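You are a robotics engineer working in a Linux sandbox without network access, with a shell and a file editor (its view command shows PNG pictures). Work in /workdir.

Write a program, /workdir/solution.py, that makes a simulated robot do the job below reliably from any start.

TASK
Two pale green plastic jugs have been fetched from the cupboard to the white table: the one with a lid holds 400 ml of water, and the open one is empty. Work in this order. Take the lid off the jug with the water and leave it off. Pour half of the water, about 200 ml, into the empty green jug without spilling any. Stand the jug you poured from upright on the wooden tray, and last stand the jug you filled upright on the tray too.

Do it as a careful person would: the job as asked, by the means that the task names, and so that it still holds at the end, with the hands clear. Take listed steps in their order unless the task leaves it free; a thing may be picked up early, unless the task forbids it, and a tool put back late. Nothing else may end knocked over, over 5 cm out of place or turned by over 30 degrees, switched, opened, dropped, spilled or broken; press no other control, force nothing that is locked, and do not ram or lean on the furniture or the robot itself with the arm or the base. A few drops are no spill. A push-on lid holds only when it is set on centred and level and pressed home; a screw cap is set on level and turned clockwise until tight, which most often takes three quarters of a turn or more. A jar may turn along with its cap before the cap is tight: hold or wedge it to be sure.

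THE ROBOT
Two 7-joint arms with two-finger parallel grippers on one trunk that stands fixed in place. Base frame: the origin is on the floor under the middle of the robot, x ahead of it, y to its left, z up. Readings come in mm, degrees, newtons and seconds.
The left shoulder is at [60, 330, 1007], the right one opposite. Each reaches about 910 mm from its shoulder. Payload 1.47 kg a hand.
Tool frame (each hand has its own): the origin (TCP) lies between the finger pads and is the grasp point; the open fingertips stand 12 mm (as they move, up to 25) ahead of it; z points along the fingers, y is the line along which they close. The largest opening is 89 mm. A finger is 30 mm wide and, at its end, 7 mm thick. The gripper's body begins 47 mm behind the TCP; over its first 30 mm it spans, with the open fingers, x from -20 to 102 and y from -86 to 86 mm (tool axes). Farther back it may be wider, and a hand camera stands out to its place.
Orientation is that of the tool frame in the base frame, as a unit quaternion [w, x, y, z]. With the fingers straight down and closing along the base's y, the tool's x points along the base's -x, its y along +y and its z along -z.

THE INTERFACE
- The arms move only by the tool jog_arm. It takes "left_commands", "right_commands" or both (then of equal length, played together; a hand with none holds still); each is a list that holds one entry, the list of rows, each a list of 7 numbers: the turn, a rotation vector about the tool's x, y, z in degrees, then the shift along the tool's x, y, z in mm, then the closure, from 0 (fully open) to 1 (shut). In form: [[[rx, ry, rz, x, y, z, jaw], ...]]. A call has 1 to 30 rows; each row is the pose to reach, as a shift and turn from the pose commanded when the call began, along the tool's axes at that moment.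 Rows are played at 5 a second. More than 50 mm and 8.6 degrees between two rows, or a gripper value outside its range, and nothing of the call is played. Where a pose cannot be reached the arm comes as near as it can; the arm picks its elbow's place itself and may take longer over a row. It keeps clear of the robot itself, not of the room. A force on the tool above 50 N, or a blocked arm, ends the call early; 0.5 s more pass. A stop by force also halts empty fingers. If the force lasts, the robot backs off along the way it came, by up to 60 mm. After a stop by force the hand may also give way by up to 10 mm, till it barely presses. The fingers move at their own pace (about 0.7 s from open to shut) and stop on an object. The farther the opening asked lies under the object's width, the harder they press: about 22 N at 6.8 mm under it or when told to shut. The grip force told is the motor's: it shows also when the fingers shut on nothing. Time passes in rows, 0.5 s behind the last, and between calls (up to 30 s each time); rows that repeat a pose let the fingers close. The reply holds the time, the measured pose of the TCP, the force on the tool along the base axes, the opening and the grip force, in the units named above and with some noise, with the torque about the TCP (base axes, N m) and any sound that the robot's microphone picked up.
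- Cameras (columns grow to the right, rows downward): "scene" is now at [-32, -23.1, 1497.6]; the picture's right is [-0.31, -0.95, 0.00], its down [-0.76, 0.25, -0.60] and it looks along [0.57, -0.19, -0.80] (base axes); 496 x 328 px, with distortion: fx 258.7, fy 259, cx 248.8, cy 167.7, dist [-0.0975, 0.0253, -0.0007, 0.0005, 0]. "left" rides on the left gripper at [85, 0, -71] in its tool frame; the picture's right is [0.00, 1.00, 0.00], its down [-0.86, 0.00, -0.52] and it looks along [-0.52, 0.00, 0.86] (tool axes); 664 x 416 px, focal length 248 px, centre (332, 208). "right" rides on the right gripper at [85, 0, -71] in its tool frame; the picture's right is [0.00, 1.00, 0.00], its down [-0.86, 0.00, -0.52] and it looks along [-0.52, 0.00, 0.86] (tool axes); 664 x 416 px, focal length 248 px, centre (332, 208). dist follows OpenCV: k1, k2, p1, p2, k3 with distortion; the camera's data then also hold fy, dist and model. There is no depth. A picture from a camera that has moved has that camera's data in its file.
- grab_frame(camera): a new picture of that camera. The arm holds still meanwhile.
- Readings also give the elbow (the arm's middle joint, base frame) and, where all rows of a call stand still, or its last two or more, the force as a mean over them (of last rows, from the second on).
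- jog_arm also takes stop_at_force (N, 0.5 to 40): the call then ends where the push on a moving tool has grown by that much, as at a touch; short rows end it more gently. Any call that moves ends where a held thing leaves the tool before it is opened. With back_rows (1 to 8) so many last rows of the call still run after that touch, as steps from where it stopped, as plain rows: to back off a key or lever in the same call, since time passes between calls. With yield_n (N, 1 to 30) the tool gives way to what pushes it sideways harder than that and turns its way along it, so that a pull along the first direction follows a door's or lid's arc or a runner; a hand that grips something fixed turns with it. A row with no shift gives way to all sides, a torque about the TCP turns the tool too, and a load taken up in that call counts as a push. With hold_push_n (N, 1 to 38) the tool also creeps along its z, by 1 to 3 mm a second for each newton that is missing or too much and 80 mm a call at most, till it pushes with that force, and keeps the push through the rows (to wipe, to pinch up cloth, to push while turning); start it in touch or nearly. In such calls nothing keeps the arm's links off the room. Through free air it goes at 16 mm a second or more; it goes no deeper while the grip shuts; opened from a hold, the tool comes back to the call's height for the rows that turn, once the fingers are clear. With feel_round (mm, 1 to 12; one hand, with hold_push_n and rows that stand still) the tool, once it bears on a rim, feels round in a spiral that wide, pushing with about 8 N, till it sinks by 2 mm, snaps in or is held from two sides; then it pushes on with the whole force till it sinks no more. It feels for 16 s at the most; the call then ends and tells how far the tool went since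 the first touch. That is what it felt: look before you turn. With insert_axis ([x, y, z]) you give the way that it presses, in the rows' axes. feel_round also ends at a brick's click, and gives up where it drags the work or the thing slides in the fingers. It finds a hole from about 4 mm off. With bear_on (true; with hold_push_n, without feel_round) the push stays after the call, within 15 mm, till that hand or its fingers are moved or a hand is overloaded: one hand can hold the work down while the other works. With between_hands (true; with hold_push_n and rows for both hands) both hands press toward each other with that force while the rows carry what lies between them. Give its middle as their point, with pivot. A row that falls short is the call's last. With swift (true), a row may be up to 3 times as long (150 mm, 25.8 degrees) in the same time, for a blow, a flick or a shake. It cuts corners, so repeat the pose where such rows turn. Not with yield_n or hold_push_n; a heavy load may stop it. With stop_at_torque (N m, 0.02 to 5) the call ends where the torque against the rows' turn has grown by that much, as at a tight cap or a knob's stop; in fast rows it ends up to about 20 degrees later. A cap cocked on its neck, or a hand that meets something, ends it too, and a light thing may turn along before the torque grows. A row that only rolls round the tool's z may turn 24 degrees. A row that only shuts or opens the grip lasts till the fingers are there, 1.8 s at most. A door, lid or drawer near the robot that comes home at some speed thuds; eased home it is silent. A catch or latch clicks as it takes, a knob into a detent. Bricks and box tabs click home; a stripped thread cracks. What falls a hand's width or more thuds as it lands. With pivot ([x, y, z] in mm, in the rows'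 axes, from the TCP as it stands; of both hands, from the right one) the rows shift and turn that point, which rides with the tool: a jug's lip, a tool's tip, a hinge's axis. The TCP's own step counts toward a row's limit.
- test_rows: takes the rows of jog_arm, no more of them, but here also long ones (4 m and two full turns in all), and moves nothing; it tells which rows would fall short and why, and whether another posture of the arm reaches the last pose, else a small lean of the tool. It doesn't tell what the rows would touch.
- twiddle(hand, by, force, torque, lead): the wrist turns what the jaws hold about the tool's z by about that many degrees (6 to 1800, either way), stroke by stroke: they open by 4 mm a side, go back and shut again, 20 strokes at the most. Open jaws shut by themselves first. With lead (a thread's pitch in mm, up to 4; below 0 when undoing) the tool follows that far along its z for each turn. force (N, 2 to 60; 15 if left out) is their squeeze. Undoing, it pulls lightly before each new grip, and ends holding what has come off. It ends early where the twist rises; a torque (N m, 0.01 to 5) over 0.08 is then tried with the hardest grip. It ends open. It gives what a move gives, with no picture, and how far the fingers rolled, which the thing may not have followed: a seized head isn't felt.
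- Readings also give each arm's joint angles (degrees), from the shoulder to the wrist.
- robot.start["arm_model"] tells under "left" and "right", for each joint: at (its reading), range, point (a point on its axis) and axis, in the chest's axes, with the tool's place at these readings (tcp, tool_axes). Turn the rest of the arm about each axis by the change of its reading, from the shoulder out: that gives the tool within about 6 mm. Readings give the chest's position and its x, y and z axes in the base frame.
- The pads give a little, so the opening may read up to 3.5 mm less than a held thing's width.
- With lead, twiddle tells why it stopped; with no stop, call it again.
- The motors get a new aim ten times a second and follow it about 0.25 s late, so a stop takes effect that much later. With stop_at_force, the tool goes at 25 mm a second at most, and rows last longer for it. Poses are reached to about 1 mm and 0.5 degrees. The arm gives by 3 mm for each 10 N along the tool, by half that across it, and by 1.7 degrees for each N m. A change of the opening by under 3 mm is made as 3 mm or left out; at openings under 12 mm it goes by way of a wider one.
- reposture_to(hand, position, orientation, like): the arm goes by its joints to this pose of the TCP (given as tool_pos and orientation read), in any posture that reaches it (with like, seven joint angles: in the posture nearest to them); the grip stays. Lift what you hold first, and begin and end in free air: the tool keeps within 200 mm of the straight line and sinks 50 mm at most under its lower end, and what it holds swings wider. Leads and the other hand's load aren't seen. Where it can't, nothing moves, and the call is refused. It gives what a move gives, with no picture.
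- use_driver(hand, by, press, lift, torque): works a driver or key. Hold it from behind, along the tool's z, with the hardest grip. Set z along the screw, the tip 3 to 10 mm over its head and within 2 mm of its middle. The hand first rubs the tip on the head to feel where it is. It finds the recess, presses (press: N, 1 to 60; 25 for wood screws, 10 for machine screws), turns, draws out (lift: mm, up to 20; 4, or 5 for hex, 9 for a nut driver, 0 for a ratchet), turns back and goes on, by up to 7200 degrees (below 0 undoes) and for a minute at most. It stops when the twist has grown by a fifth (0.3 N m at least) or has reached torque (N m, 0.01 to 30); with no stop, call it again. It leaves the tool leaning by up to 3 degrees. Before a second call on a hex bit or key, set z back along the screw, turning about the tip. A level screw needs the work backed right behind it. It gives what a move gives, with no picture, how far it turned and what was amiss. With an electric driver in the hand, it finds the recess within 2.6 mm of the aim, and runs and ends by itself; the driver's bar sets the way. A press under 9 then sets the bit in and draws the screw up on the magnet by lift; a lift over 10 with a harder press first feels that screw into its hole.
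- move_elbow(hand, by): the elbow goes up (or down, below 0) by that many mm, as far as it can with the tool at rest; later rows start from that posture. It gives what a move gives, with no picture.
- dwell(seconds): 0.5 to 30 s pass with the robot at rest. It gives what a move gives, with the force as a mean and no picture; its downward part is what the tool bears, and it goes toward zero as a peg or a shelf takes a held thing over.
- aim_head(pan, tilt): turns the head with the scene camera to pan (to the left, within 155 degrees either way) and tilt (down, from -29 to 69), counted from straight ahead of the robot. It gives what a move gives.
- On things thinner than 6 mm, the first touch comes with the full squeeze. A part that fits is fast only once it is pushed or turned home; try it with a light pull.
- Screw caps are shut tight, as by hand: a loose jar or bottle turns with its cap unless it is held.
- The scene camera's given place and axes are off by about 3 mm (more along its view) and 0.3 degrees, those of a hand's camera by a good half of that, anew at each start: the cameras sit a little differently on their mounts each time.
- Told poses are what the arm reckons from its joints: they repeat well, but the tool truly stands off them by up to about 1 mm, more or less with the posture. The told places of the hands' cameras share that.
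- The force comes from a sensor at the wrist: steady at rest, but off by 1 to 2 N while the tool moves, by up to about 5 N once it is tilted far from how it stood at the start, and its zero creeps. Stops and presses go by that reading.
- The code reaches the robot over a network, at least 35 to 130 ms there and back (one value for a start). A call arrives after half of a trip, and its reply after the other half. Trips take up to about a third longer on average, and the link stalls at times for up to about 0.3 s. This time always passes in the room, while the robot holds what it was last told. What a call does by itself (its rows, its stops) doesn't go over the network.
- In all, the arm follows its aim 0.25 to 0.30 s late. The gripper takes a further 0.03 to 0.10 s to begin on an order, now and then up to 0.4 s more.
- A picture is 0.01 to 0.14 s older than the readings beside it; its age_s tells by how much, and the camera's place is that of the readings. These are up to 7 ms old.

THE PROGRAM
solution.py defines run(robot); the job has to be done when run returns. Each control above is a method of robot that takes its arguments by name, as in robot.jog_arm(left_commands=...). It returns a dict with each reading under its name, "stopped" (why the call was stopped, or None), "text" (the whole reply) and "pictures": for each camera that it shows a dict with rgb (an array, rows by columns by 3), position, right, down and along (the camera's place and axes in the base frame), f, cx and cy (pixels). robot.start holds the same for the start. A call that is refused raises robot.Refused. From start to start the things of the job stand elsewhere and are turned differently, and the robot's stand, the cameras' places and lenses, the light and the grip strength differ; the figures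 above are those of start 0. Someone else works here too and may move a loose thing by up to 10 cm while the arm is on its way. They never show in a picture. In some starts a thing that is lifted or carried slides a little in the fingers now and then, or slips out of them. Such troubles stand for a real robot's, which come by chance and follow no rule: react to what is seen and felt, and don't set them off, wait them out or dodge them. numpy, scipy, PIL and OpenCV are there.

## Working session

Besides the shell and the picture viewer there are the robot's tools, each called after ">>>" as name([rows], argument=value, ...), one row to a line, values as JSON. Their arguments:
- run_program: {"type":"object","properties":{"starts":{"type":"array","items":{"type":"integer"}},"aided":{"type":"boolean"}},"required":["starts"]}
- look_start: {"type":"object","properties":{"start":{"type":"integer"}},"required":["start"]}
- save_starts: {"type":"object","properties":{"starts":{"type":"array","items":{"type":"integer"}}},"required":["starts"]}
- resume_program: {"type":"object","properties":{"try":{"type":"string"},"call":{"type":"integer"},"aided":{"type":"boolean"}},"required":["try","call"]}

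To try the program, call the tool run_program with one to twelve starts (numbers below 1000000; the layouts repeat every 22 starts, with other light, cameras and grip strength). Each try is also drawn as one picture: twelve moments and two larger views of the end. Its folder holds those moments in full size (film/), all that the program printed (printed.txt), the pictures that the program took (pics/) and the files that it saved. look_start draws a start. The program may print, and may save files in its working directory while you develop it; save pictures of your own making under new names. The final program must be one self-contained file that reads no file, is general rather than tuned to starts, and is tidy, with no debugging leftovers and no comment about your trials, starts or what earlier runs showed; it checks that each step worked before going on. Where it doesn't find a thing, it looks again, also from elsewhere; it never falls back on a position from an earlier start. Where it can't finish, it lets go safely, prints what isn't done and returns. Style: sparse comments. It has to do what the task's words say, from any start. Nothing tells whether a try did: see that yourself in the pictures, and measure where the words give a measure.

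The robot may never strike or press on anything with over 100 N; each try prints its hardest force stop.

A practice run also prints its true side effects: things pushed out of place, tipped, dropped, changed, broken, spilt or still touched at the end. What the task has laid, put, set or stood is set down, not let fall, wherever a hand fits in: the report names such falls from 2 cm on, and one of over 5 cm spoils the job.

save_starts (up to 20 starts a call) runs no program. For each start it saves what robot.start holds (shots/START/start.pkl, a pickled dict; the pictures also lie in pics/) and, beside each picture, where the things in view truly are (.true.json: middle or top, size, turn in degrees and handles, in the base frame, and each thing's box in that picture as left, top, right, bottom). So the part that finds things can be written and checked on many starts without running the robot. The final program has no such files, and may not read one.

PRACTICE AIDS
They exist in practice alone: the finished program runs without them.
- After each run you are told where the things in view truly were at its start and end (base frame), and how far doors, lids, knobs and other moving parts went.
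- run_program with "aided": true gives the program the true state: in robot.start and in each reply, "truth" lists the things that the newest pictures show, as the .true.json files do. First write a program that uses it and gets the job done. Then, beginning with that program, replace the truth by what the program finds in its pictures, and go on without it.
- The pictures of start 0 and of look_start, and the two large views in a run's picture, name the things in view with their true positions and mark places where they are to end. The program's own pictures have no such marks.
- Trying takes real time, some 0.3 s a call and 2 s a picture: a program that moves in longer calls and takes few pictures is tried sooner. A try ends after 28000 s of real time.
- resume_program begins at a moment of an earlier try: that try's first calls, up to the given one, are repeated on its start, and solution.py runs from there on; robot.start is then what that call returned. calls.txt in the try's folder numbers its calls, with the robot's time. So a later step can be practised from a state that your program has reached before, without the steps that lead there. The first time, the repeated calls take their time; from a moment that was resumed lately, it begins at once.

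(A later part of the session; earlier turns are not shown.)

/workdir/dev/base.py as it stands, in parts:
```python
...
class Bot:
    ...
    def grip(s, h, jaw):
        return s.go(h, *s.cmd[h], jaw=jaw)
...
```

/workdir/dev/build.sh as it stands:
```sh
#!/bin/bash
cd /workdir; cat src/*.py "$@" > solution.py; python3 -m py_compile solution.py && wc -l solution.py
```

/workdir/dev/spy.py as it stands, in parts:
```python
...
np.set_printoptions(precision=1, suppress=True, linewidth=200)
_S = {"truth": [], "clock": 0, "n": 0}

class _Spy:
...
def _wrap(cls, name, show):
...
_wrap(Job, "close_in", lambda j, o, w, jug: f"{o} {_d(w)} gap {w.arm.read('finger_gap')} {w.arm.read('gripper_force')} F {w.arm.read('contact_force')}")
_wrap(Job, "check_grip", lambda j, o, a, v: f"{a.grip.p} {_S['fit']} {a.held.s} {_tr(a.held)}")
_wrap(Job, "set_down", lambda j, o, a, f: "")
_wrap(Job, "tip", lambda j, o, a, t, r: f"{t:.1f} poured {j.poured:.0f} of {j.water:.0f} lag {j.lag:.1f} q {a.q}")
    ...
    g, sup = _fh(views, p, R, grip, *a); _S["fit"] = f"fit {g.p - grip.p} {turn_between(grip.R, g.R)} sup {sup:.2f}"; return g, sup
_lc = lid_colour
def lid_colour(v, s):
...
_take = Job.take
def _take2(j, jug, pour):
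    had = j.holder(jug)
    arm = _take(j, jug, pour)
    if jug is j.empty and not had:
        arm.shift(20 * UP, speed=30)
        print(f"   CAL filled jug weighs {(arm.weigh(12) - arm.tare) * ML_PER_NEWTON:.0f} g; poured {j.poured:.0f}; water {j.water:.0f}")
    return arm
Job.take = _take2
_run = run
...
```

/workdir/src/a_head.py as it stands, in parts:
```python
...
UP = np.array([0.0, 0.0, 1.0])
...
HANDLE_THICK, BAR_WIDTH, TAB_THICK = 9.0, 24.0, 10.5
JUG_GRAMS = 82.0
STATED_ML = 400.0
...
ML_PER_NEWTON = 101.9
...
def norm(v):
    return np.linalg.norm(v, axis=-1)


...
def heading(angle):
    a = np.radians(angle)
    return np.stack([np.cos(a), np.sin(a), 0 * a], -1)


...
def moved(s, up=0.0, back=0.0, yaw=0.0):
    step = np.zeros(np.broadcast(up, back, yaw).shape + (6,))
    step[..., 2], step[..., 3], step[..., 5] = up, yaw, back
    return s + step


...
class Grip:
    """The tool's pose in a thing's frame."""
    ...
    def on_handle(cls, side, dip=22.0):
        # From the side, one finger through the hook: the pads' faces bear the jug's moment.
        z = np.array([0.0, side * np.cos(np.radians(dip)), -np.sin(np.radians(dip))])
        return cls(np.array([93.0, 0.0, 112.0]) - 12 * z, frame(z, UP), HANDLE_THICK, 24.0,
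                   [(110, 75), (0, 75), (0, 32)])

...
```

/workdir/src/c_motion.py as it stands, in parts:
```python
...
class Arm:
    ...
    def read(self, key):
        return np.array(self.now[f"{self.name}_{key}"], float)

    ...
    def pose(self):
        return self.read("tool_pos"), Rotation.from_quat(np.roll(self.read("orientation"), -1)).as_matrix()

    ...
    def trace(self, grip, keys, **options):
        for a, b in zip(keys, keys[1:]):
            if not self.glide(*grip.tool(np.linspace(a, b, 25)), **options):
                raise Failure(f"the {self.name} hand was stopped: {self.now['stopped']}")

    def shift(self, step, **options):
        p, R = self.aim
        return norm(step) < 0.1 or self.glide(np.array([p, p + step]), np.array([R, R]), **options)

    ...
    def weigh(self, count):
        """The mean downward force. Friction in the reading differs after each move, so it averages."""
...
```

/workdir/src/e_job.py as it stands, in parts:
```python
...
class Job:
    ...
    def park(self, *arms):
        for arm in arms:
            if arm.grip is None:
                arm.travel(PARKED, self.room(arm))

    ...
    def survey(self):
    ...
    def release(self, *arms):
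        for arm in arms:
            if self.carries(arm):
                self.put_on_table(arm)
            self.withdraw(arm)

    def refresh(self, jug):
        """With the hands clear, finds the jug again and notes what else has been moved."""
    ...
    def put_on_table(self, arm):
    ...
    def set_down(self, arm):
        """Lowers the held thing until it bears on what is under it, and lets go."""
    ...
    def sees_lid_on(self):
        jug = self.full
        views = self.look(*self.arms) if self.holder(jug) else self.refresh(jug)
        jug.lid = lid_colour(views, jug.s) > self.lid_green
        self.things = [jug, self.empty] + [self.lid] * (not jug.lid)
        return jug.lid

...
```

```bash
cd /workdir; python3 - <<'E'
s=open('src/e_job.py').read()
s=s.replace('''        self.things = [jug, self.empty] + [self.lid] * (not jug.lid)
''','')
s=s.replace('''            self.put_on_table(arm)
            self.park(arm)
        if self.sees_lid_on():''','''            self.put_on_table(arm)
            self.things.append(self.lid)
            self.park(arm)
        if self.sees_lid_on():''')
open('src/e_job.py','w').write(s)

s=open('dev/spy.py').read()
s=s.replace('''_S = {"truth": [], "clock": 0, "n": 0}
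''','''_S = {"truth": [], "clock": 0, "n": 0, "notes": []}
import builtins as _b
_LOG = open("log.txt", "w")
def print(*a, **k):
    t = " ".join(str(x) for x in a)
    _LOG.write(t + "\\n"); _LOG.flush()
    if any(w in t for w in ("Trouble", "Done", "Not done", "CAL", "REFUSED", "close_in: False", "SLID", "MOVED")) or ("SOUND" in t and "'pop'" not in t) or ("   stop" in t and "as was asked" not in t):
        _b.print(f"{_S['n']}|" + t[:170].strip())
''')
s=s.replace('''_wrap(Job, "set_down", lambda j, o, a, f: "")''','''_wrap(Job, "set_down", lambda j, o, a: "")''')
s=s.replace('''_wrap(Job, "check_grip", lambda j, o, a, v: f"''','''_wrap(Job, "check_grip", lambda j, o, a, v: ("SLID " if norm(a.grip.p[1:] * [np.sign(a.grip.p[1]), 1] - [11.1, 116.5]) > 9 else "") + f"''')
old=s[s.index("    arm = _take(j, jug, pour)"):s.index("Job.take = _take2")]
s=s.replace(old,'''    cal = jug is j.empty and not had
    w = j.water
    if cal: j.water = None
    try: arm = _take(j, jug, pour)
    finally: j.water = w if cal else j.water
    if cal:
        arm.shift(20 * UP, speed=30)
        print(f"   CAL filled jug holds {(arm.weigh(12) - arm.tare) * ML_PER_NEWTON - JUG_GRAMS:.0f}; poured {j.poured:.0f}; water {j.water:.0f}; lag {j.lag:.1f}")
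    return arm
''')
s=s.replace('''_lc = lid_colour''','''_ft = find_tab
def find_tab(v, s):
    o = _ft(v, s); print(f"   tab {o}"); return o
_lc = lid_colour''')
open('dev/spy.py','w').write(s)
E
cat > dev/cal.py <<'E'

def run(robot):
    j = Job(_Spy(robot)); j.survey()
    _w = Arm.weigh
    Arm.weigh = lambda a, n: _w(a, 40)
    arm = _take(j, j.empty, False)
    arm.shift(20 * UP, speed=30)
    a = arm.weigh(40)
    j.set_down(arm)
    arm.trace(Grip.on_handle(int(np.sign(arm.aim[1][:, 2] @ heading(j.empty.s[3] + 90)))), [moved(j.empty.s, 110, 75), moved(j.empty.s, 0, 75), moved(j.empty.s, 0, 32)])
    b = arm.weigh(40)
    print(f"CAL empty jug {(a - arm.tare) * ML_PER_NEWTON:.1f} {(a - b) * ML_PER_NEWTON:.1f}")
E
dev/build.sh dev/spy.py dev/cal.py
```

```text
1526 solution.py
```

>>> run_program(starts=[3,5,8], aided=true)

```text
start 3: the program ran to its end; ended at 237 s after 157 calls; force stops 0; side effects: none; picture: runs/019_start3/film.png
truly, at the start (base frame, mm): jug middle [475.0, -247.0, 797.0], turned -143.0 degrees; jug middle [544.0, 23.0, 797.0], turned 78.0 degrees; tray top [820.0, -104.0, 719.0], turned -90.0 degrees; jug lid middle [487.0, -262.0, 882.0], turned -143.0 degrees
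truly, at the end (base frame, mm): jug middle [475.0, -247.0, 797.0], turned -143.0 degrees; jug middle [545.0, 25.0, 797.0], turned 76.0 degrees; tray top [820.0, -104.0, 719.0], turned -90.0 degrees; wooden tray middle [820.0, -104.0, 741.0], turned -90.0 degrees; jug lid middle [487.0, -262.0, 882.0], turned -143.0 degrees; tumbler middle [1030.0, -4.0, 756.0], turned -90.0 degrees
157|CAL empty jug 76.8 86.3

start 5: the program ran to its end; ended at 225 s after 155 calls; force stops 0; side effects: none; picture: runs/019_start5/film.png
truly, at the start (base frame, mm): jug middle [502.0, -187.0, 797.0], turned -142.0 degrees; jug middle [509.0, 11.0, 797.0], turned 114.0 degrees; tray top [827.0, -30.0, 719.0], turned -90.0 degrees; jug lid middle [514.0, -202.0, 882.0], turned -142.0 degrees
truly, at the end (base frame, mm): jug middle [502.0, -187.0, 797.0], turned -142.0 degrees; jug middle [506.0, 12.0, 797.0], turned 112.0 degrees; tray top [827.0, -30.0, 719.0], turned -90.0 degrees; jug lid middle [514.0, -202.0, 882.0], turned -142.0 degrees; wooden tray middle [827.0, -30.0, 741.0], turned -90.0 degrees
155|CAL empty jug 77.6 74.5

start 8: the program ran to its end; ended at 235 s after 156 calls; force stops 0; side effects: none; picture: runs/019_start8/film.png
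truly, at the start (base frame, mm): jug middle [445.0, -233.0, 797.0], turned 171.0 degrees; jug middle [468.0, 28.0, 797.0], turned 120.0 degrees; tray top [770.0, -55.0, 719.0], turned -90.0 degrees; jug lid middle [442.0, -252.0, 882.0], turned 171.0 degrees
truly, at the end (base frame, mm): jug middle [445.0, -233.0, 797.0], turned 171.0 degrees; jug middle [467.0, 31.0, 797.0], turned 118.0 degrees; tray top [770.0, -55.0, 719.0], turned -90.0 degrees; wooden tray middle [770.0, -55.0, 741.0], turned -90.0 degrees; jug lid middle [442.0, -252.0, 882.0], turned 171.0 degrees
156|CAL empty jug 74.5 90.2
```

```bash
cd /workdir; sed -i 's/JUG_GRAMS = 82.0/JUG_GRAMS = 80.0/' src/a_head.py; dev/build.sh dev/spy.py
```

```text
1514 solution.py
```

>>> run_program(starts=[4,6,9,10,11,12,13,14,15,16,17,21], aided=true)

```text
start 4: the program crashed; ended at 171 s after 102 calls; force stops 0; side effects: jug is still touched; picture: runs/020_start4/film.png
truly, at the start (base frame, mm): jug middle [410.0, -217.0, 797.0], turned 85.0 degrees; jug middle [420.0, 29.0, 797.0], turned 74.0 degrees; tray top [676.0, -30.0, 719.0], turned -90.0 degrees; jug lid middle [391.0, -215.0, 882.0], turned 85.0 degrees
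truly, at the end (base frame, mm): jug middle [280.0, -76.0, 875.0], turned -51.0 degrees; jug middle [420.0, 29.0, 797.0], turned 74.0 degrees; tray top [676.0, -30.0, 719.0], turned -90.0 degrees; jug lid middle [443.0, 169.0, 736.0], turned -57.0 degrees
Traceback (most recent call last):
  File "solution.py", line 1514, in run
    _run(_Spy(robot))
    ~~~~^^^^^^^^^^^^^
  File "solution.py", line 1417, in run
    if attempt(robot, step):
       ~~~~~~~^^^^^^^^^^^^^
  File "solution.py", line 1401, in attempt
    action()
    ~~~~~~^^
  File "solution.py", line 1329, in pour_half
    self.bring(arm, pour=True)
    ~~~~~~~~~~^^^^^^^^^^^^^^^^
  File "solution.py", line 1270, in bring
    self.check_grip(arm, self.seek(locate, points, [self.other(arm)]))
                         ~~~~~~~~~^^^^^^^^^^^^^^^^^^^^^^^^^^^^^^^^^^^
  File "solution.py", line 1022, in seek
    if locate(views):
       ~~~~~~^^^^^^^
  File "solution.py", line 1269, in <lambda>
    locate = (lambda views: self.locate(self.empty, views)) if pour else self.locate_tray
                            ~~~~~~~~~~~^^^^^^^^^^^^^^^^^^^
  File "solution.py", line 1470, in g
    out = f(self, *a, **k)
  File "solution.py", line 998, in locate
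    found = find_jugs(views, jug.parts, jug.s[:2], (140, 140), jug.s[2], others, guess=[jug.s[:3]])
  File "solution.py", line 382, in find_jugs
    np.arange(0, 360, 10), surfaces(others))
                           ~~~~~~~~^^^^^^^^
  File "solution.py", line 368, in surfaces
    return [part @ R.T + p for thing in things for p, R in [pose_of(thing.s)] for part in thing.parts]
                                                                                          ^^^^^^^^^^^
  File "solution.py", line 144, in parts
    return (HANDLE_PARTS + BODY_PARTS) * self.jug + LID_PARTS * self.lid
                                                    ~~~~~~~~~~^~~~~~~~~~
TypeError: can't multiply sequence by non-int of type 'numpy.bool'

start 6: the program crashed; ended at 154 s after 99 calls; force stops 0; side effects: jug is still touched; picture: runs/020_start6/film.png
truly, at the start (base frame, mm): jug middle [409.0, -123.0, 797.0], turned 14.0 degrees; jug middle [579.0, -1.0, 797.0], turned 5.0 degrees; tray top [817.0, -30.0, 719.0], turned -90.0 degrees; jug lid middle [404.0, -104.0, 882.0], turned 14.0 degrees
truly, at the end (base frame, mm): jug middle [441.0, -89.0, 876.0], turned -53.0 degrees; jug middle [579.0, -1.0, 797.0], turned 5.0 degrees; tray top [817.0, -30.0, 719.0], turned -90.0 degrees; jug lid middle [458.0, 158.0, 736.0], turned -37.0 degrees
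Traceback (most recent call last):
  File "solution.py", line 1514, in run
    _run(_Spy(robot))
    ~~~~^^^^^^^^^^^^^
  File "solution.py", line 1417, in run
    if attempt(robot, step):
       ~~~~~~~^^^^^^^^^^^^^
  File "solution.py", line 1401, in attempt
    action()
    ~~~~~~^^
  File "solution.py", line 1329, in pour_half
    self.bring(arm, pour=True)
    ~~~~~~~~~~^^^^^^^^^^^^^^^^
  File "solution.py", line 1270, in bring
    self.check_grip(arm, self.seek(locate, points, [self.other(arm)]))
                         ~~~~~~~~~^^^^^^^^^^^^^^^^^^^^^^^^^^^^^^^^^^^
  File "solution.py", line 1022, in seek
    if locate(views):
       ~~~~~~^^^^^^^
  File "solution.py", line 1269, in <lambda>
    locate = (lambda views: self.locate(self.empty, views)) if pour else self.locate_tray
                            ~~~~~~~~~~~^^^^^^^^^^^^^^^^^^^
  File "solution.py", line 1470, in g
    out = f(self, *a, **k)
  File "solution.py", line 998, in locate
    found = find_jugs(views, jug.parts, jug.s[:2], (140, 140), jug.s[2], others, guess=[jug.s[:3]])
  File "solution.py", line 382, in find_jugs
    np.arange(0, 360, 10), surfaces(others))
                           ~~~~~~~~^^^^^^^^
  File "solution.py", line 368, in surfaces
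    return [part @ R.T + p for thing in things for p, R in [pose_of(thing.s)] for part in thing.parts]
                                                                                          ^^^^^^^^^^^
  File "solution.py", line 144, in parts
    return (HANDLE_PARTS + BODY_PARTS) * self.jug + LID_PARTS * self.lid
                                                    ~~~~~~~~~~^~~~~~~~~~
TypeError: can't multiply sequence by non-int of type 'numpy.bool'

start 9: the program crashed; ended at 167 s after 98 calls; force stops 0; side effects: jug is still touched; picture: runs/020_start9/film.png
truly, at the start (base frame, mm): jug middle [520.0, -277.0, 797.0], turned -30.0 degrees; jug middle [509.0, -83.0, 797.0], turned 170.0 degrees; tray top [763.0, -95.0, 719.0], turned -89.0 degrees; jug lid middle [530.0, -260.0, 882.0], turned -30.0 degrees
truly, at the end (base frame, mm): jug middle [343.0, -136.0, 872.0], turned -76.0 degrees; jug middle [509.0, -83.0, 797.0], turned 170.0 degrees; tray top [763.0, -95.0, 719.0], turned -89.0 degrees; jug lid middle [716.0, -380.0, 736.0], turned -101.0 degrees; wooden tray middle [763.0, -95.0, 741.0], turned -89.0 degrees
Traceback (most recent call last):
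  File "solution.py", line 1514, in run
    _run(_Spy(robot))
    ~~~~^^^^^^^^^^^^^
  File "solution.py", line 1417, in run
    if attempt(robot, step):
       ~~~~~~~^^^^^^^^^^^^^
  File "solution.py", line 1401, in attempt
    action()
    ~~~~~~^^
  File "solution.py", line 1329, in pour_half
    self.bring(arm, pour=True)
    ~~~~~~~~~~^^^^^^^^^^^^^^^^
  File "solution.py", line 1270, in bring
    self.check_grip(arm, self.seek(locate, points, [self.other(arm)]))
                         ~~~~~~~~~^^^^^^^^^^^^^^^^^^^^^^^^^^^^^^^^^^^
  File "solution.py", line 1022, in seek
    if locate(views):
       ~~~~~~^^^^^^^
  File "solution.py", line 1269, in <lambda>
    locate = (lambda views: self.locate(self.empty, views)) if pour else self.locate_tray
                            ~~~~~~~~~~~^^^^^^^^^^^^^^^^^^^
  File "solution.py", line 1470, in g
    out = f(self, *a, **k)
  File "solution.py", line 998, in locate
    found = find_jugs(views, jug.parts, jug.s[:2], (140, 140), jug.s[2], others, guess=[jug.s[:3]])
  File "solution.py", line 382, in find_jugs
    np.arange(0, 360, 10), surfaces(others))
                           ~~~~~~~~^^^^^^^^
  File "solution.py", line 368, in surfaces
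    return [part @ R.T + p for thing in things for p, R in [pose_of(thing.s)] for part in thing.parts]
                                                                                          ^^^^^^^^^^^
  File "solution.py", line 144, in parts
    return (HANDLE_PARTS + BODY_PARTS) * self.jug + LID_PARTS * self.lid
                                                    ~~~~~~~~~~^~~~~~~~~~
TypeError: can't multiply sequence by non-int of type 'numpy.bool'

start 10: the program crashed; ended at 162 s after 96 calls; force stops 0; side effects: jug is still touched; picture: runs/020_start10/film.png
truly, at the start (base frame, mm): jug middle [520.0, -384.0, 797.0], turned -30.0 degrees; jug middle [524.0, -195.0, 797.0], turned -2.0 degrees; tray top [770.0, -217.0, 719.0], turned -90.0 degrees; jug lid middle [530.0, -367.0, 882.0], turned -30.0 degrees
truly, at the end (base frame, mm): jug middle [397.0, -62.0, 876.0], turned -129.0 degrees; jug middle [524.0, -195.0, 797.0], turned -2.0 degrees; tray top [770.0, -217.0, 719.0], turned -90.0 degrees; jug lid middle [560.0, 57.0, 736.0], turned -6.0 degrees
Traceback (most recent call last):
  File "solution.py", line 1514, in run
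    _run(_Spy(robot))
    ~~~~^^^^^^^^^^^^^
  File "solution.py", line 1417, in run
    if attempt(robot, step):
       ~~~~~~~^^^^^^^^^^^^^
  File "solution.py", line 1401, in attempt
    action()
    ~~~~~~^^
  File "solution.py", line 1329, in pour_half
    self.bring(arm, pour=True)
    ~~~~~~~~~~^^^^^^^^^^^^^^^^
  File "solution.py", line 1270, in bring
    self.check_grip(arm, self.seek(locate, points, [self.other(arm)]))
                         ~~~~~~~~~^^^^^^^^^^^^^^^^^^^^^^^^^^^^^^^^^^^
  File "solution.py", line 1022, in seek
    if locate(views):
       ~~~~~~^^^^^^^
  File "solution.py", line 1269, in <lambda>
    locate = (lambda views: self.locate(self.empty, views)) if pour else self.locate_tray
                            ~~~~~~~~~~~^^^^^^^^^^^^^^^^^^^
  File "solution.py", line 1470, in g
    out = f(self, *a, **k)
  File "solution.py", line 998, in locate
    found = find_jugs(views, jug.parts, jug.s[:2], (140, 140), jug.s[2], others, guess=[jug.s[:3]])
  File "solution.py", line 382, in find_jugs
    np.arange(0, 360, 10), surfaces(others))
                           ~~~~~~~~^^^^^^^^
  File "solution.py", line 368, in surfaces
    return [part @ R.T + p for thing in things for p, R in [pose_of(thing.s)] for part in thing.parts]
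                                                                                          ^^^^^^^^^^^
  File "solution.py", line 144, in parts
    return (HANDLE_PARTS + BODY_PARTS) * self.jug + LID_PARTS * self.lid
                                                    ~~~~~~~~~~^~~~~~~~~~
TypeError: can't multiply sequence by non-int of type 'numpy.bool'

start 11: the program crashed; ended at 170 s after 97 calls; force stops 0; side effects: jug is still touched; picture: runs/020_start11/film.png
truly, at the start (base frame, mm): jug middle [478.0, -264.0, 797.0], turned -21.0 degrees; jug middle [521.0, -31.0, 797.0], turned 131.0 degrees; tray top [770.0, -83.0, 719.0], turned -90.0 degrees; jug lid middle [485.0, -246.0, 882.0], turned -21.0 degrees
truly, at the end (base frame, mm): jug middle [394.0, -172.0, 876.0], turned -39.0 degrees; jug middle [521.0, -31.0, 797.0], turned 131.0 degrees; tray top [770.0, -83.0, 719.0], turned -90.0 degrees; wooden tray middle [770.0, -83.0, 741.0], turned -90.0 degrees; jug lid middle [618.0, -389.0, 736.0], turned -88.0 degrees
Traceback (most recent call last):
  File "solution.py", line 1514, in run
    _run(_Spy(robot))
    ~~~~^^^^^^^^^^^^^
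  File "solution.py", line 1417, in run
    if attempt(robot, step):
       ~~~~~~~^^^^^^^^^^^^^
  File "solution.py", line 1401, in attempt
    action()
    ~~~~~~^^
  File "solution.py", line 1329, in pour_half
    self.bring(arm, pour=True)
    ~~~~~~~~~~^^^^^^^^^^^^^^^^
  File "solution.py", line 1270, in bring
    self.check_grip(arm, self.seek(locate, points, [self.other(arm)]))
                         ~~~~~~~~~^^^^^^^^^^^^^^^^^^^^^^^^^^^^^^^^^^^
  File "solution.py", line 1022, in seek
    if locate(views):
       ~~~~~~^^^^^^^
  File "solution.py", line 1269, in <lambda>
    locate = (lambda views: self.locate(self.empty, views)) if pour else self.locate_tray
                            ~~~~~~~~~~~^^^^^^^^^^^^^^^^^^^
  File "solution.py", line 1470, in g
    out = f(self, *a, **k)
  File "solution.py", line 998, in locate
    found = find_jugs(views, jug.parts, jug.s[:2], (140, 140), jug.s[2], others, guess=[jug.s[:3]])
  File "solution.py", line 382, in find_jugs
    np.arange(0, 360, 10), surfaces(others))
                           ~~~~~~~~^^^^^^^^
  File "solution.py", line 368, in surfaces
    return [part @ R.T + p for thing in things for p, R in [pose_of(thing.s)] for part in thing.parts]
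                                                                                          ^^^^^^^^^^^
  File "solution.py", line 144, in parts
    return (HANDLE_PARTS + BODY_PARTS) * self.jug + LID_PARTS * self.lid
                                                    ~~~~~~~~~~^~~~~~~~~~
TypeError: can't multiply sequence by non-int of type 'numpy.bool'

start 12: the program crashed; ended at 167 s after 94 calls; force stops 0; side effects: jug is still touched; picture: runs/020_start12/film.png
truly, at the start (base frame, mm): jug middle [513.0, -226.0, 797.0], turned -176.0 degrees; jug middle [492.0, 153.0, 797.0], turned -77.0 degrees; tray top [742.0, 20.0, 719.0], turned -90.0 degrees; jug lid middle [514.0, -245.0, 882.0], turned -176.0 degrees
truly, at the end (base frame, mm): jug middle [665.0, 217.0, 879.0], turned 110.0 degrees; jug middle [492.0, 153.0, 797.0], turned -77.0 degrees; tray top [742.0, 20.0, 719.0], turned -90.0 degrees; wooden tray middle [742.0, 20.0, 741.0], turned -90.0 degrees; tumbler middle [952.0, 120.0, 756.0], turned -90.0 degrees; plastic cup middle [992.0, 10.0, 760.0], turned -10.0 degrees; measuring jug middle [1102.0, 204.0, 782.0], turned 10.0 degrees; plastic cup middle [962.0, -90.0, 760.0], turned -50.0 degrees
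Traceback (most recent call last):
  File "solution.py", line 1514, in run
    _run(_Spy(robot))
    ~~~~^^^^^^^^^^^^^
  File "solution.py", line 1417, in run
    if attempt(robot, step):
       ~~~~~~~^^^^^^^^^^^^^
  File "solution.py", line 1401, in attempt
    action()
    ~~~~~~^^
  File "solution.py", line 1329, in pour_half
    self.bring(arm, pour=True)
    ~~~~~~~~~~^^^^^^^^^^^^^^^^
  File "solution.py", line 1270, in bring
    self.check_grip(arm, self.seek(locate, points, [self.other(arm)]))
                         ~~~~~~~~~^^^^^^^^^^^^^^^^^^^^^^^^^^^^^^^^^^^
  File "solution.py", line 1022, in seek
    if locate(views):
       ~~~~~~^^^^^^^
  File "solution.py", line 1269, in <lambda>
    locate = (lambda views: self.locate(self.empty, views)) if pour else self.locate_tray
                            ~~~~~~~~~~~^^^^^^^^^^^^^^^^^^^
  File "solution.py", line 1470, in g
    out = f(self, *a, **k)
  File "solution.py", line 998, in locate
    found = find_jugs(views, jug.parts, jug.s[:2], (140, 140), jug.s[2], others, guess=[jug.s[:3]])
  File "solution.py", line 382, in find_jugs
    np.arange(0, 360, 10), surfaces(others))
                           ~~~~~~~~^^^^^^^^
  File "solution.py", line 368, in surfaces
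    return [part @ R.T + p for thing in things for p, R in [pose_of(thing.s)] for part in thing.parts]
                                                                                          ^^^^^^^^^^^
  File "solution.py", line 144, in parts
    return (HANDLE_PARTS + BODY_PARTS) * self.jug + LID_PARTS * self.lid
                                                    ~~~~~~~~~~^~~~~~~~~~
TypeError: can't multiply sequence by non-int of type 'numpy.bool'

start 13: the program crashed; ended at 130 s after 79 calls; force stops 0; side effects: none; picture: runs/020_start13/film.png
truly, at the start (base frame, mm): jug middle [520.0, -343.0, 797.0], turned -30.0 degrees; jug middle [515.0, -94.0, 797.0], turned 47.0 degrees; tray top [770.0, -176.0, 719.0], turned -90.0 degrees; jug lid middle [530.0, -326.0, 882.0], turned -30.0 degrees
truly, at the end (base frame, mm): jug middle [514.0, -334.0, 797.0], turned -56.0 degrees; jug middle [515.0, -94.0, 797.0], turned 47.0 degrees; tray top [770.0, -176.0, 719.0], turned -90.0 degrees
62|stop 62 jog_arm stopped in row 6 (right hand): the held thing left the tool; the commanded pose is now the measured one [0.5, 0.5, -0.2] [-0.3, -0.2, 0.0]
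62|SOUND 62 {'heard': 'thud'}
62|Trouble: the lid slipped out of the fingers
67|Trouble: the left arm found no clear way
Traceback (most recent call last):
  File "solution.py", line 1514, in run
    _run(_Spy(robot))
    ~~~~^^^^^^^^^^^^^
  File "solution.py", line 1417, in run
    if attempt(robot, step):
       ~~~~~~~^^^^^^^^^^^^^
  File "solution.py", line 1401, in attempt
    action()
    ~~~~~~^^
  File "solution.py", line 1310, in take_lid_off
    if self.sees_lid_on():
       ~~~~~~~~~~~~~~~~^^
  File "solution.py", line 1280, in sees_lid_on
    views = self.look(*self.arms) if self.holder(jug) else self.refresh(jug)
                                                           ~~~~~~~~~~~~^^^^^
  File "solution.py", line 1194, in refresh
    views = self.seek(lambda views: self.locate(jug, views), ring(70, 110, 4) + jug.s[:3], free)
  File "solution.py", line 1022, in seek
    if locate(views):
       ~~~~~~^^^^^^^
  File "solution.py", line 1194, in <lambda>
    views = self.seek(lambda views: self.locate(jug, views), ring(70, 110, 4) + jug.s[:3], free)
                                    ~~~~~~~~~~~^^^^^^^^^^^^
  File "solution.py", line 1470, in g
    out = f(self, *a, **k)
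  File "solution.py", line 998, in locate
    found = find_jugs(views, jug.parts, jug.s[:2], (140, 140), jug.s[2], others, guess=[jug.s[:3]])
                             ^^^^^^^^^
  File "solution.py", line 144, in parts
    return (HANDLE_PARTS + BODY_PARTS) * self.jug + LID_PARTS * self.lid
                                                    ~~~~~~~~~~^~~~~~~~~~
TypeError: can't multiply sequence by non-int of type 'numpy.bool'

start 14: the program crashed; ended at 140 s after 85 calls; force stops 0; side effects: jug is still touched; picture: runs/020_start14/film.png
truly, at the start (base frame, mm): jug middle [478.0, -212.0, 797.0], turned 36.0 degrees; jug middle [465.0, 11.0, 797.0], turned 106.0 degrees; tray top [739.0, 20.0, 719.0], turned -90.0 degrees; jug lid middle [467.0, -196.0, 882.0], turned 36.0 degrees
truly, at the end (base frame, mm): jug middle [571.0, -109.0, 876.0], turned 50.0 degrees; jug middle [465.0, 11.0, 797.0], turned 106.0 degrees; tray top [739.0, 20.0, 719.0], turned -90.0 degrees; wooden tray middle [739.0, 20.0, 741.0], turned -90.0 degrees; jug lid middle [490.0, 199.0, 736.0], turned 48.0 degrees; plastic cup middle [959.0, -90.0, 760.0], turned -50.0 degrees; plastic cup middle [979.0, -190.0, 760.0], turned -90.0 degrees; plastic cup middle [989.0, 10.0, 760.0], turned -10.0 degrees
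Traceback (most recent call last):
  File "solution.py", line 1514, in run
    _run(_Spy(robot))
    ~~~~^^^^^^^^^^^^^
  File "solution.py", line 1417, in run
    if attempt(robot, step):
       ~~~~~~~^^^^^^^^^^^^^
  File "solution.py", line 1401, in attempt
    action()
    ~~~~~~^^
  File "solution.py", line 1329, in pour_half
    self.bring(arm, pour=True)
    ~~~~~~~~~~^^^^^^^^^^^^^^^^
  File "solution.py", line 1270, in bring
    self.check_grip(arm, self.seek(locate, points, [self.other(arm)]))
                         ~~~~~~~~~^^^^^^^^^^^^^^^^^^^^^^^^^^^^^^^^^^^
  File "solution.py", line 1022, in seek
    if locate(views):
       ~~~~~~^^^^^^^
  File "solution.py", line 1269, in <lambda>
    locate = (lambda views: self.locate(self.empty, views)) if pour else self.locate_tray
                            ~~~~~~~~~~~^^^^^^^^^^^^^^^^^^^
  File "solution.py", line 1470, in g
    out = f(self, *a, **k)
  File "solution.py", line 998, in locate
    found = find_jugs(views, jug.parts, jug.s[:2], (140, 140), jug.s[2], others, guess=[jug.s[:3]])
  File "solution.py", line 382, in find_jugs
    np.arange(0, 360, 10), surfaces(others))
                           ~~~~~~~~^^^^^^^^
  File "solution.py", line 368, in surfaces
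    return [part @ R.T + p for thing in things for p, R in [pose_of(thing.s)] for part in thing.parts]
                                                                                          ^^^^^^^^^^^
  File "solution.py", line 144, in parts
    return (HANDLE_PARTS + BODY_PARTS) * self.jug + LID_PARTS * self.lid
                                                    ~~~~~~~~~~^~~~~~~~~~
TypeError: can't multiply sequence by non-int of type 'numpy.bool'

start 15: the program crashed; ended at 165 s after 99 calls; force stops 0; side effects: jug is still touched; picture: runs/020_start15/film.png
truly, at the start (base frame, mm): jug middle [520.0, -331.0, 797.0], turned -30.0 degrees; jug middle [520.0, -70.0, 797.0], turned 19.0 degrees; tray top [770.0, -164.0, 719.0], turned -90.0 degrees; jug lid middle [530.0, -314.0, 882.0], turned -30.0 degrees
truly, at the end (base frame, mm): jug middle [355.0, -120.0, 877.0], turned -65.0 degrees; jug middle [520.0, -70.0, 797.0], turned 19.0 degrees; tray top [770.0, -164.0, 719.0], turned -90.0 degrees; jug lid middle [680.0, -439.0, 736.0], turned -56.0 degrees; wooden tray middle [770.0, -164.0, 741.0], turned -90.0 degrees
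Traceback (most recent call last):
  File "solution.py", line 1514, in run
    _run(_Spy(robot))
    ~~~~^^^^^^^^^^^^^
  File "solution.py", line 1417, in run
    if attempt(robot, step):
       ~~~~~~~^^^^^^^^^^^^^
  File "solution.py", line 1401, in attempt
    action()
    ~~~~~~^^
  File "solution.py", line 1329, in pour_half
    self.bring(arm, pour=True)
    ~~~~~~~~~~^^^^^^^^^^^^^^^^
  File "solution.py", line 1270, in bring
    self.check_grip(arm, self.seek(locate, points, [self.other(arm)]))
                         ~~~~~~~~~^^^^^^^^^^^^^^^^^^^^^^^^^^^^^^^^^^^
  File "solution.py", line 1022, in seek
    if locate(views):
       ~~~~~~^^^^^^^
  File "solution.py", line 1269, in <lambda>
    locate = (lambda views: self.locate(self.empty, views)) if pour else self.locate_tray
                            ~~~~~~~~~~~^^^^^^^^^^^^^^^^^^^
  File "solution.py", line 1470, in g
    out = f(self, *a, **k)
  File "solution.py", line 998, in locate
    found = find_jugs(views, jug.parts, jug.s[:2], (140, 140), jug.s[2], others, guess=[jug.s[:3]])
  File "solution.py", line 382, in find_jugs
    np.arange(0, 360, 10), surfaces(others))
                           ~~~~~~~~^^^^^^^^
  File "solution.py", line 368, in surfaces
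    return [part @ R.T + p for thing in things for p, R in [pose_of(thing.s)] for part in thing.parts]
                                                                                          ^^^^^^^^^^^
  File "solution.py", line 144, in parts
    return (HANDLE_PARTS + BODY_PARTS) * self.jug + LID_PARTS * self.lid
                                                    ~~~~~~~~~~^~~~~~~~~~
TypeError: can't multiply sequence by non-int of type 'numpy.bool'

start 16: the program crashed; ended at 140 s after 87 calls; force stops 0; side effects: jug is still touched; picture: runs/020_start16/film.png
truly, at the start (base frame, mm): jug middle [540.0, -248.0, 797.0], turned 131.0 degrees; jug middle [573.0, 32.0, 797.0], turned -91.0 degrees; tray top [820.0, -76.0, 719.0], turned -90.0 degrees; jug lid middle [525.0, -261.0, 882.0], turned 131.0 degrees
truly, at the end (base frame, mm): jug middle [756.0, 98.0, 879.0], turned 111.0 degrees; jug middle [573.0, 32.0, 797.0], turned -91.0 degrees; tray top [820.0, -76.0, 719.0], turned -90.0 degrees; wooden tray middle [820.0, -76.0, 741.0], turned -90.0 degrees; tumbler middle [1030.0, 24.0, 756.0], turned -90.0 degrees; plastic cup middle [1070.0, -86.0, 760.0], turned -10.0 degrees; measuring jug middle [1180.0, 108.0, 782.0], turned 10.0 degrees; plastic cup middle [1040.0, -186.0, 760.0], turned -50.0 degrees; jug lid middle [700.0, -371.0, 736.0], turned 127.0 degrees
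Traceback (most recent call last):
  File "solution.py", line 1514, in run
    _run(_Spy(robot))
    ~~~~^^^^^^^^^^^^^
  File "solution.py", line 1417, in run
    if attempt(robot, step):
       ~~~~~~~^^^^^^^^^^^^^
  File "solution.py", line 1401, in attempt
    action()
    ~~~~~~^^
  File "solution.py", line 1329, in pour_half
    self.bring(arm, pour=True)
    ~~~~~~~~~~^^^^^^^^^^^^^^^^
  File "solution.py", line 1270, in bring
    self.check_grip(arm, self.seek(locate, points, [self.other(arm)]))
                         ~~~~~~~~~^^^^^^^^^^^^^^^^^^^^^^^^^^^^^^^^^^^
  File "solution.py", line 1022, in seek
    if locate(views):
       ~~~~~~^^^^^^^
  File "solution.py", line 1269, in <lambda>
    locate = (lambda views: self.locate(self.empty, views)) if pour else self.locate_tray
                            ~~~~~~~~~~~^^^^^^^^^^^^^^^^^^^
  File "solution.py", line 1470, in g
    out = f(self, *a, **k)
  File "solution.py", line 998, in locate
    found = find_jugs(views, jug.parts, jug.s[:2], (140, 140), jug.s[2], others, guess=[jug.s[:3]])
  File "solution.py", line 382, in find_jugs
    np.arange(0, 360, 10), surfaces(others))
                           ~~~~~~~~^^^^^^^^
  File "solution.py", line 368, in surfaces
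    return [part @ R.T + p for thing in things for p, R in [pose_of(thing.s)] for part in thing.parts]
                                                                                          ^^^^^^^^^^^
  File "solution.py", line 144, in parts
    return (HANDLE_PARTS + BODY_PARTS) * self.jug + LID_PARTS * self.lid
                                                    ~~~~~~~~~~^~~~~~~~~~
TypeError: can't multiply sequence by non-int of type 'numpy.bool'

start 17: the program crashed; ended at 168 s after 100 calls; force stops 0; side effects: jug is still touched; picture: runs/020_start17/film.png
truly, at the start (base frame, mm): jug middle [457.0, -271.0, 797.0], turned 170.0 degrees; jug middle [472.0, -84.0, 797.0], turned 115.0 degrees; tray top [770.0, -155.0, 719.0], turned -90.0 degrees; jug lid middle [454.0, -290.0, 882.0], turned 170.0 degrees
truly, at the end (base frame, mm): jug middle [315.0, -199.0, 876.0], turned -51.0 degrees; jug middle [472.0, -84.0, 797.0], turned 115.0 degrees; tray top [770.0, -155.0, 719.0], turned -90.0 degrees; jug lid middle [581.0, -451.0, 736.0], turned -71.0 degrees; wooden tray middle [770.0, -155.0, 741.0], turned -90.0 degrees
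Traceback (most recent call last):
  File "solution.py", line 1514, in run
    _run(_Spy(robot))
    ~~~~^^^^^^^^^^^^^
  File "solution.py", line 1417, in run
    if attempt(robot, step):
       ~~~~~~~^^^^^^^^^^^^^
  File "solution.py", line 1401, in attempt
    action()
    ~~~~~~^^
  File "solution.py", line 1329, in pour_half
    self.bring(arm, pour=True)
    ~~~~~~~~~~^^^^^^^^^^^^^^^^
  File "solution.py", line 1270, in bring
    self.check_grip(arm, self.seek(locate, points, [self.other(arm)]))
                         ~~~~~~~~~^^^^^^^^^^^^^^^^^^^^^^^^^^^^^^^^^^^
  File "solution.py", line 1022, in seek
    if locate(views):
       ~~~~~~^^^^^^^
  File "solution.py", line 1269, in <lambda>
    locate = (lambda views: self.locate(self.empty, views)) if pour else self.locate_tray
                            ~~~~~~~~~~~^^^^^^^^^^^^^^^^^^^
  File "solution.py", line 1470, in g
    out = f(self, *a, **k)
  File "solution.py", line 998, in locate
    found = find_jugs(views, jug.parts, jug.s[:2], (140, 140), jug.s[2], others, guess=[jug.s[:3]])
  File "solution.py", line 382, in find_jugs
    np.arange(0, 360, 10), surfaces(others))
                           ~~~~~~~~^^^^^^^^
  File "solution.py", line 368, in surfaces
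    return [part @ R.T + p for thing in things for p, R in [pose_of(thing.s)] for part in thing.parts]
                                                                                          ^^^^^^^^^^^
  File "solution.py", line 144, in parts
    return (HANDLE_PARTS + BODY_PARTS) * self.jug + LID_PARTS * self.lid
                                                    ~~~~~~~~~~^~~~~~~~~~
TypeError: can't multiply sequence by non-int of type 'numpy.bool'

start 21: the program crashed; ended at 172 s after 99 calls; force stops 0; side effects: jug is still touched; picture: runs/020_start21/film.png
truly, at the start (base frame, mm): jug middle [426.0, -287.0, 797.0], turned -36.0 degrees; jug middle [423.0, 69.0, 797.0], turned -75.0 degrees; tray top [678.0, -30.0, 719.0], turned -90.0 degrees; jug lid middle [437.0, -271.0, 882.0], turned -36.0 degrees
truly, at the end (base frame, mm): jug middle [390.0, -88.0, 876.0], turned -17.0 degrees; jug middle [423.0, 69.0, 797.0], turned -75.0 degrees; tray top [678.0, -30.0, 719.0], turned -90.0 degrees; wooden tray middle [678.0, -30.0, 741.0], turned -90.0 degrees; plastic cup middle [898.0, -140.0, 760.0], turned -50.0 degrees; jug lid middle [571.0, -421.0, 736.0], turned -62.0 degrees; plastic cup middle [918.0, -240.0, 760.0], turned -90.0 degrees; plastic cup middle [928.0, -40.0, 760.0], turned -10.0 degrees; tumbler middle [888.0, 70.0, 756.0], turned -90.0 degrees
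Traceback (most recent call last):
  File "solution.py", line 1514, in run
    _run(_Spy(robot))
    ~~~~^^^^^^^^^^^^^
  File "solution.py", line 1417, in run
    if attempt(robot, step):
       ~~~~~~~^^^^^^^^^^^^^
  File "solution.py", line 1401, in attempt
    action()
    ~~~~~~^^
  File "solution.py", line 1329, in pour_half
    self.bring(arm, pour=True)
    ~~~~~~~~~~^^^^^^^^^^^^^^^^
  File "solution.py", line 1270, in bring
    self.check_grip(arm, self.seek(locate, points, [self.other(arm)]))
                         ~~~~~~~~~^^^^^^^^^^^^^^^^^^^^^^^^^^^^^^^^^^^
  File "solution.py", line 1022, in seek
    if locate(views):
       ~~~~~~^^^^^^^
  File "solution.py", line 1269, in <lambda>
    locate = (lambda views: self.locate(self.empty, views)) if pour else self.locate_tray
                            ~~~~~~~~~~~^^^^^^^^^^^^^^^^^^^
  File "solution.py", line 1470, in g
    out = f(self, *a, **k)
  File "solution.py", line 998, in locate
    found = find_jugs(views, jug.parts, jug.s[:2], (140, 140), jug.s[2], others, guess=[jug.s[:3]])
  File "solution.py", line 382, in find_jugs
    np.arange(0, 360, 10), surfaces(others))
                           ~~~~~~~~^^^^^^^^
  File "solution.py", line 368, in surfaces
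    return [part @ R.T + p for thing in things for p, R in [pose_of(thing.s)] for part in thing.parts]
                                                                                          ^^^^^^^^^^^
  File "solution.py", line 144, in parts
    return (HANDLE_PARTS + BODY_PARTS) * self.jug + LID_PARTS * self.lid
                                                    ~~~~~~~~~~^~~~~~~~~~
TypeError: can't multiply sequence by non-int of type 'numpy.bool'
```

```bash
cd /workdir; sed -i 's/jug.lid = lid_colour(views, jug.s) > self.lid_green/jug.lid = bool(lid_colour(views, jug.s) > self.lid_green)/' src/e_job.py; cut -c1-200 runs/020_start13/log.txt | tail -32; sed -n 55,80p runs/020_start13/calls.txt | tr '\n' ';'; grep -h "tab " runs/020_*/log.txt | sort | uniq -c; grep -h lid_colour runs/020_*/log.txt | sort | uniq -c
```

```text
[11 14s] locate_tray: True [ 768. -180.    1.] err [-2. -4.] 1
[11 14s] locate: empty jug True 3v [501.5 -80.5 -41.5] err [ 1.1  0.6 -0.5] yaw 2 tilt 0
[11 14s] plan_taking: full jug turning False None turn None
[11 14s] plan_taking: full jug turning True l+1 e0.63 c0.56 ['in', 'to pour', 'pour', 'to stand', 'down', 'out'] yaw -149 turn r+0 e1.00 c0.04 ['in', 'turn', 'out'] yaw -120
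[15 29s] locate: empty jug True 2v [501.5 -82.5 -40. ] err [ 1.4 -1.  -0.5] yaw 3 tilt 0
[15 29s] locate: full jug True 2v [ 531.5 -325.5 -120. ] err [ 1.8  0.6 -0.5] yaw 0 tilt 0
[17 32s] locate: full jug True 1v [ 531.5 -325.5 -120. ] err [ 1.8  0.6 -0.5] yaw 0 tilt 0
[19 36s] close_in: True r+0 e1.00 c0.04 ['in', 'turn', 'out'] yaw -120 gap 25.5 21.4 F [-0.8 -0.4  0.4]
[29 51s] locate: empty jug False 2v [501.5 -82.5 -40. ] err [ 1.4 -1.  -0.5] yaw 3 tilt 0
[29 51s] locate: full jug True 2v [ 533.5 -325.5 -147. ] err [ 3.1 -0.1 -0.5] yaw 1 tilt 0
[31 54s] locate: full jug True 1v [ 533.5 -325.5 -144. ] err [ 3.7 -1.  -0.5] yaw 4 tilt 0
[42 70s] weigh: left 0.64
[43 70s] locate: full jug True 1v [ 533.5 -326.  -146. ] err [ 3.3 -0.9 -0.5] yaw 2 tilt 0
[45 73s] close_in: True l+1 e0.63 c0.56 ['in', 'to pour', 'pour', 'to stand', 'down', 'out'] yaw -149 gap 8.7 21.6 F [ 0.5  0.1 -0.5]
   repost 48 right [ -0.4  -1.    0.9 109.    0.   72.  -33.5] off [-7.1  0.1  7.1 -0.2  0.1  0.1  0.1]
[50 79s] locate: empty jug True 2v [499. -81. -41.] err [-1.3  0.2 -0.5] yaw 2 tilt 0
[50 79s] locate: full jug True 2v [ 528.5 -323.5 -146.5] err [-1.8 -0.3 -0.5] yaw -0 tilt 0
   tab -4.0
[52 81s] locate: full jug True 1v [ 529.  -323.  -146.5] err [-1.3  0.2 -0.5] yaw -0 tilt 0
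   tab -2.0
[54 85s] close_in: True r+0 e1.00 c0.25 ['in', 'pull', 'to stand', 'down', 'out'] yaw -146 gap 10.4 22.1 F [-1.   0.6  0.5]
[55 86s] downward: right -0.36 z 710.0
   SOUND 56 {'heard': 'pop'}
[58 95s] downward: right 0.35 z 760.0
   stop 62 jog_arm stopped in row 6 (right hand): the held thing left the tool; the commanded pose is now the measured one [0.5, 0.5, -0.2] [-0.3, -0.2, 0.0]
   SOUND 62 {'heard': 'thud'}
Trouble: the lid slipped out of the fingers
Trouble: the left arm found no clear way
[76 127s] locate: full jug True 3v [ 531.  -322.5 -146. ] err [ 0.8  0.6 -0.5] yaw 0 tilt 0
[76 127s] locate_tray: True [ 769. -181.    1.] err [-1. -5.] 1
[76 127s] locate: empty jug True 3v [501.5 -80.5 -42. ] err [ 1.   0.5 -0.5] yaw 1 tilt 0
   lid_colour 0.08
55 85.8 s dwell;56 90.0 s jog_arm;57 94.2 s jog_arm;58 95.3 s dwell;59 97.0 s jog_arm;60 99.8 s jog_arm;61 102.7 s jog_arm;62 104.5 s jog_arm;63 105.5 s jog_arm;64 107.7 s jog_arm;65 109.5 s jog_arm;66 110.7 s jog_arm;67 113.6 s jog_arm;68 116.9 s reposture_to;69 118.5 s reposture_to;70 120.0 s reposture_to;71 122.2 s reposture_to;72 124.2 s reposture_to;73 126.7 s reposture_to;74 126.8 s grab_frame;75 127.0 s grab_frame;76 127.1 s grab_frame;77 129.2 s grab_frame;78 129.4 s grab_frame;79 129.5 s grab_frame;      1    tab -14.0
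      6    tab -2.0
      9    tab -4.0
      7    tab -6.0
      1    tab -8.0
      3    lid_colour 0.06
      4    lid_colour 0.07
      6    lid_colour 0.08
      3    lid_colour 0.09
      2    lid_colour 0.10
      1    lid_colour 0.11
      5    lid_colour 0.12
      5    lid_colour 0.20
      7    lid_colour 0.21
```

View /workdir/runs/020_start13/film.png

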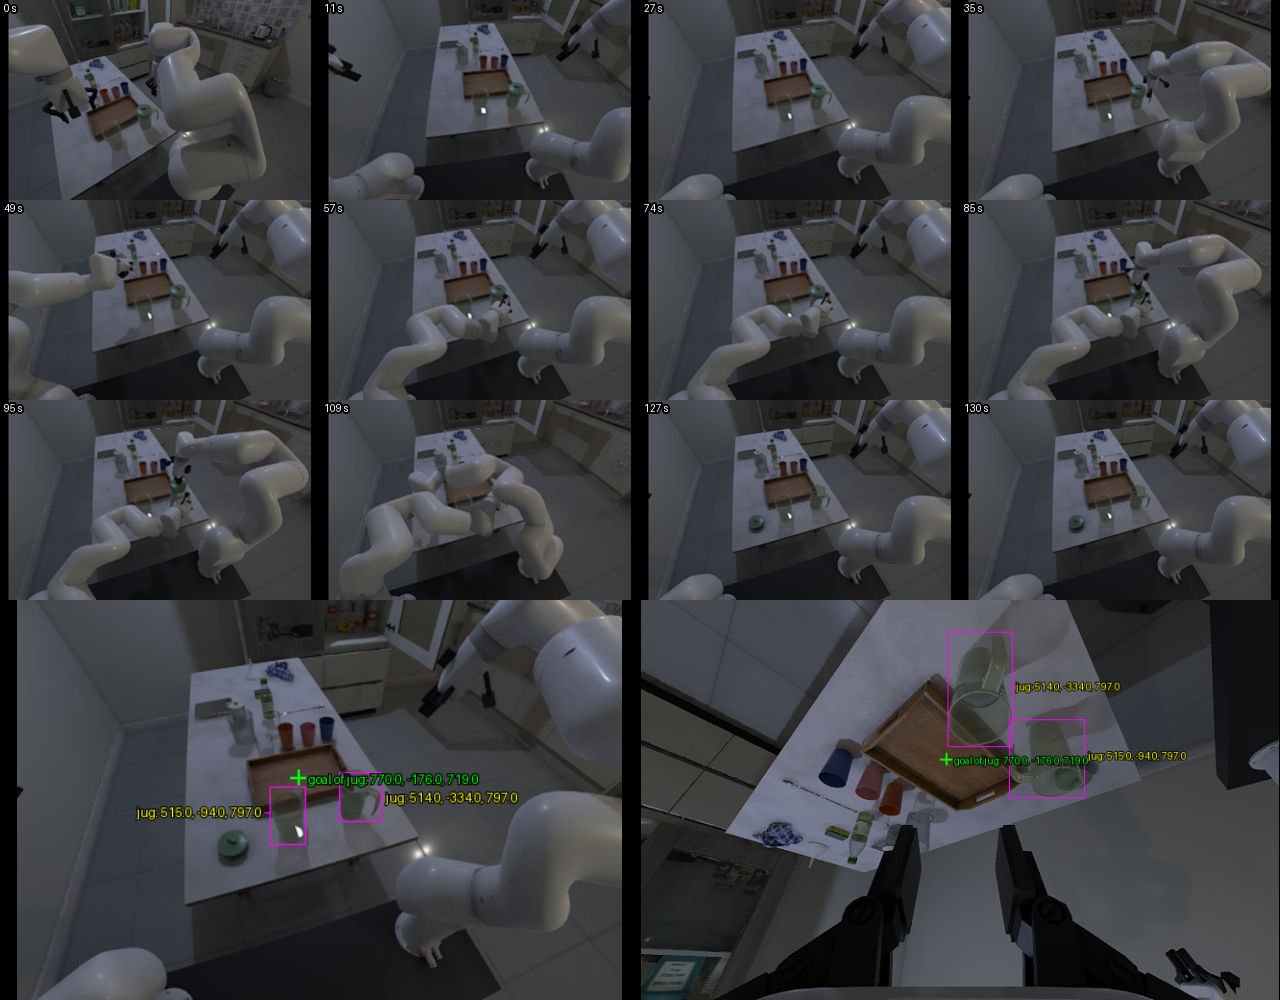

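```bash
cd /workdir; cat > dev/x2.py <<'E'

def run(robot):
    a = Arm(robot, "right"); a.jaw = 1.0
    _b.print(a.pose()[0], a.read("finger_gap"))
    for i in range(5):
        for c in ("scene", "right"): o = robot.grab_frame(camera=c)
        a.shift(-25 * UP, speed=70)
        _b.print(a.pose()[0], a.read("finger_gap"), a.read("contact_force"), a.now["stopped"], a.now.get("heard"))
E
dev/build.sh dev/spy.py dev/x2.py
```

```text
1522 solution.py
```

>>> resume_program(try="020_start13", call=61, aided=true)

```text
start 13: the program ran to its end; ended at 111 s after 15 calls; force stops 0; side effects: jug is still touched; picture: runs/021_start13/film.png
truly, at the start (base frame, mm): jug middle [520.0, -343.0, 797.0], turned -30.0 degrees; jug middle [515.0, -94.0, 797.0], turned 47.0 degrees; tray top [770.0, -176.0, 719.0], turned -90.0 degrees; jug lid middle [530.0, -326.0, 882.0], turned -30.0 degrees
truly, at the end (base frame, mm): jug middle [514.0, -334.0, 797.0], turned -56.0 degrees; jug middle [515.0, -94.0, 797.0], turned 47.0 degrees; tray top [770.0, -176.0, 719.0], turned -90.0 degrees; jug lid middle [510.0, 121.0, 736.0], turned -41.0 degrees; wooden tray middle [770.0, -176.0, 741.0], turned -90.0 degrees
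[509.7 119.2 972.4] 10.4
[509.1 119.3 947. ] 10.4 [-0.1  0.1 -0.4] None None
[509.1 119.1 922.9] 10.4 [-0.2 -0.1  0.1] None None
[508.8 119.4 897.1] 0.0 [-0.2 -0.1  0.4] stopped in row 3 (right hand): the held thing left the tool; the commanded pose is now the measured one thud
[509.  119.4 872. ] 0.0 [ 0.  -0.2  0.2] None None
[509.3 119.7 847.4] 0.0 [0.  0.1 0.5] None None
```

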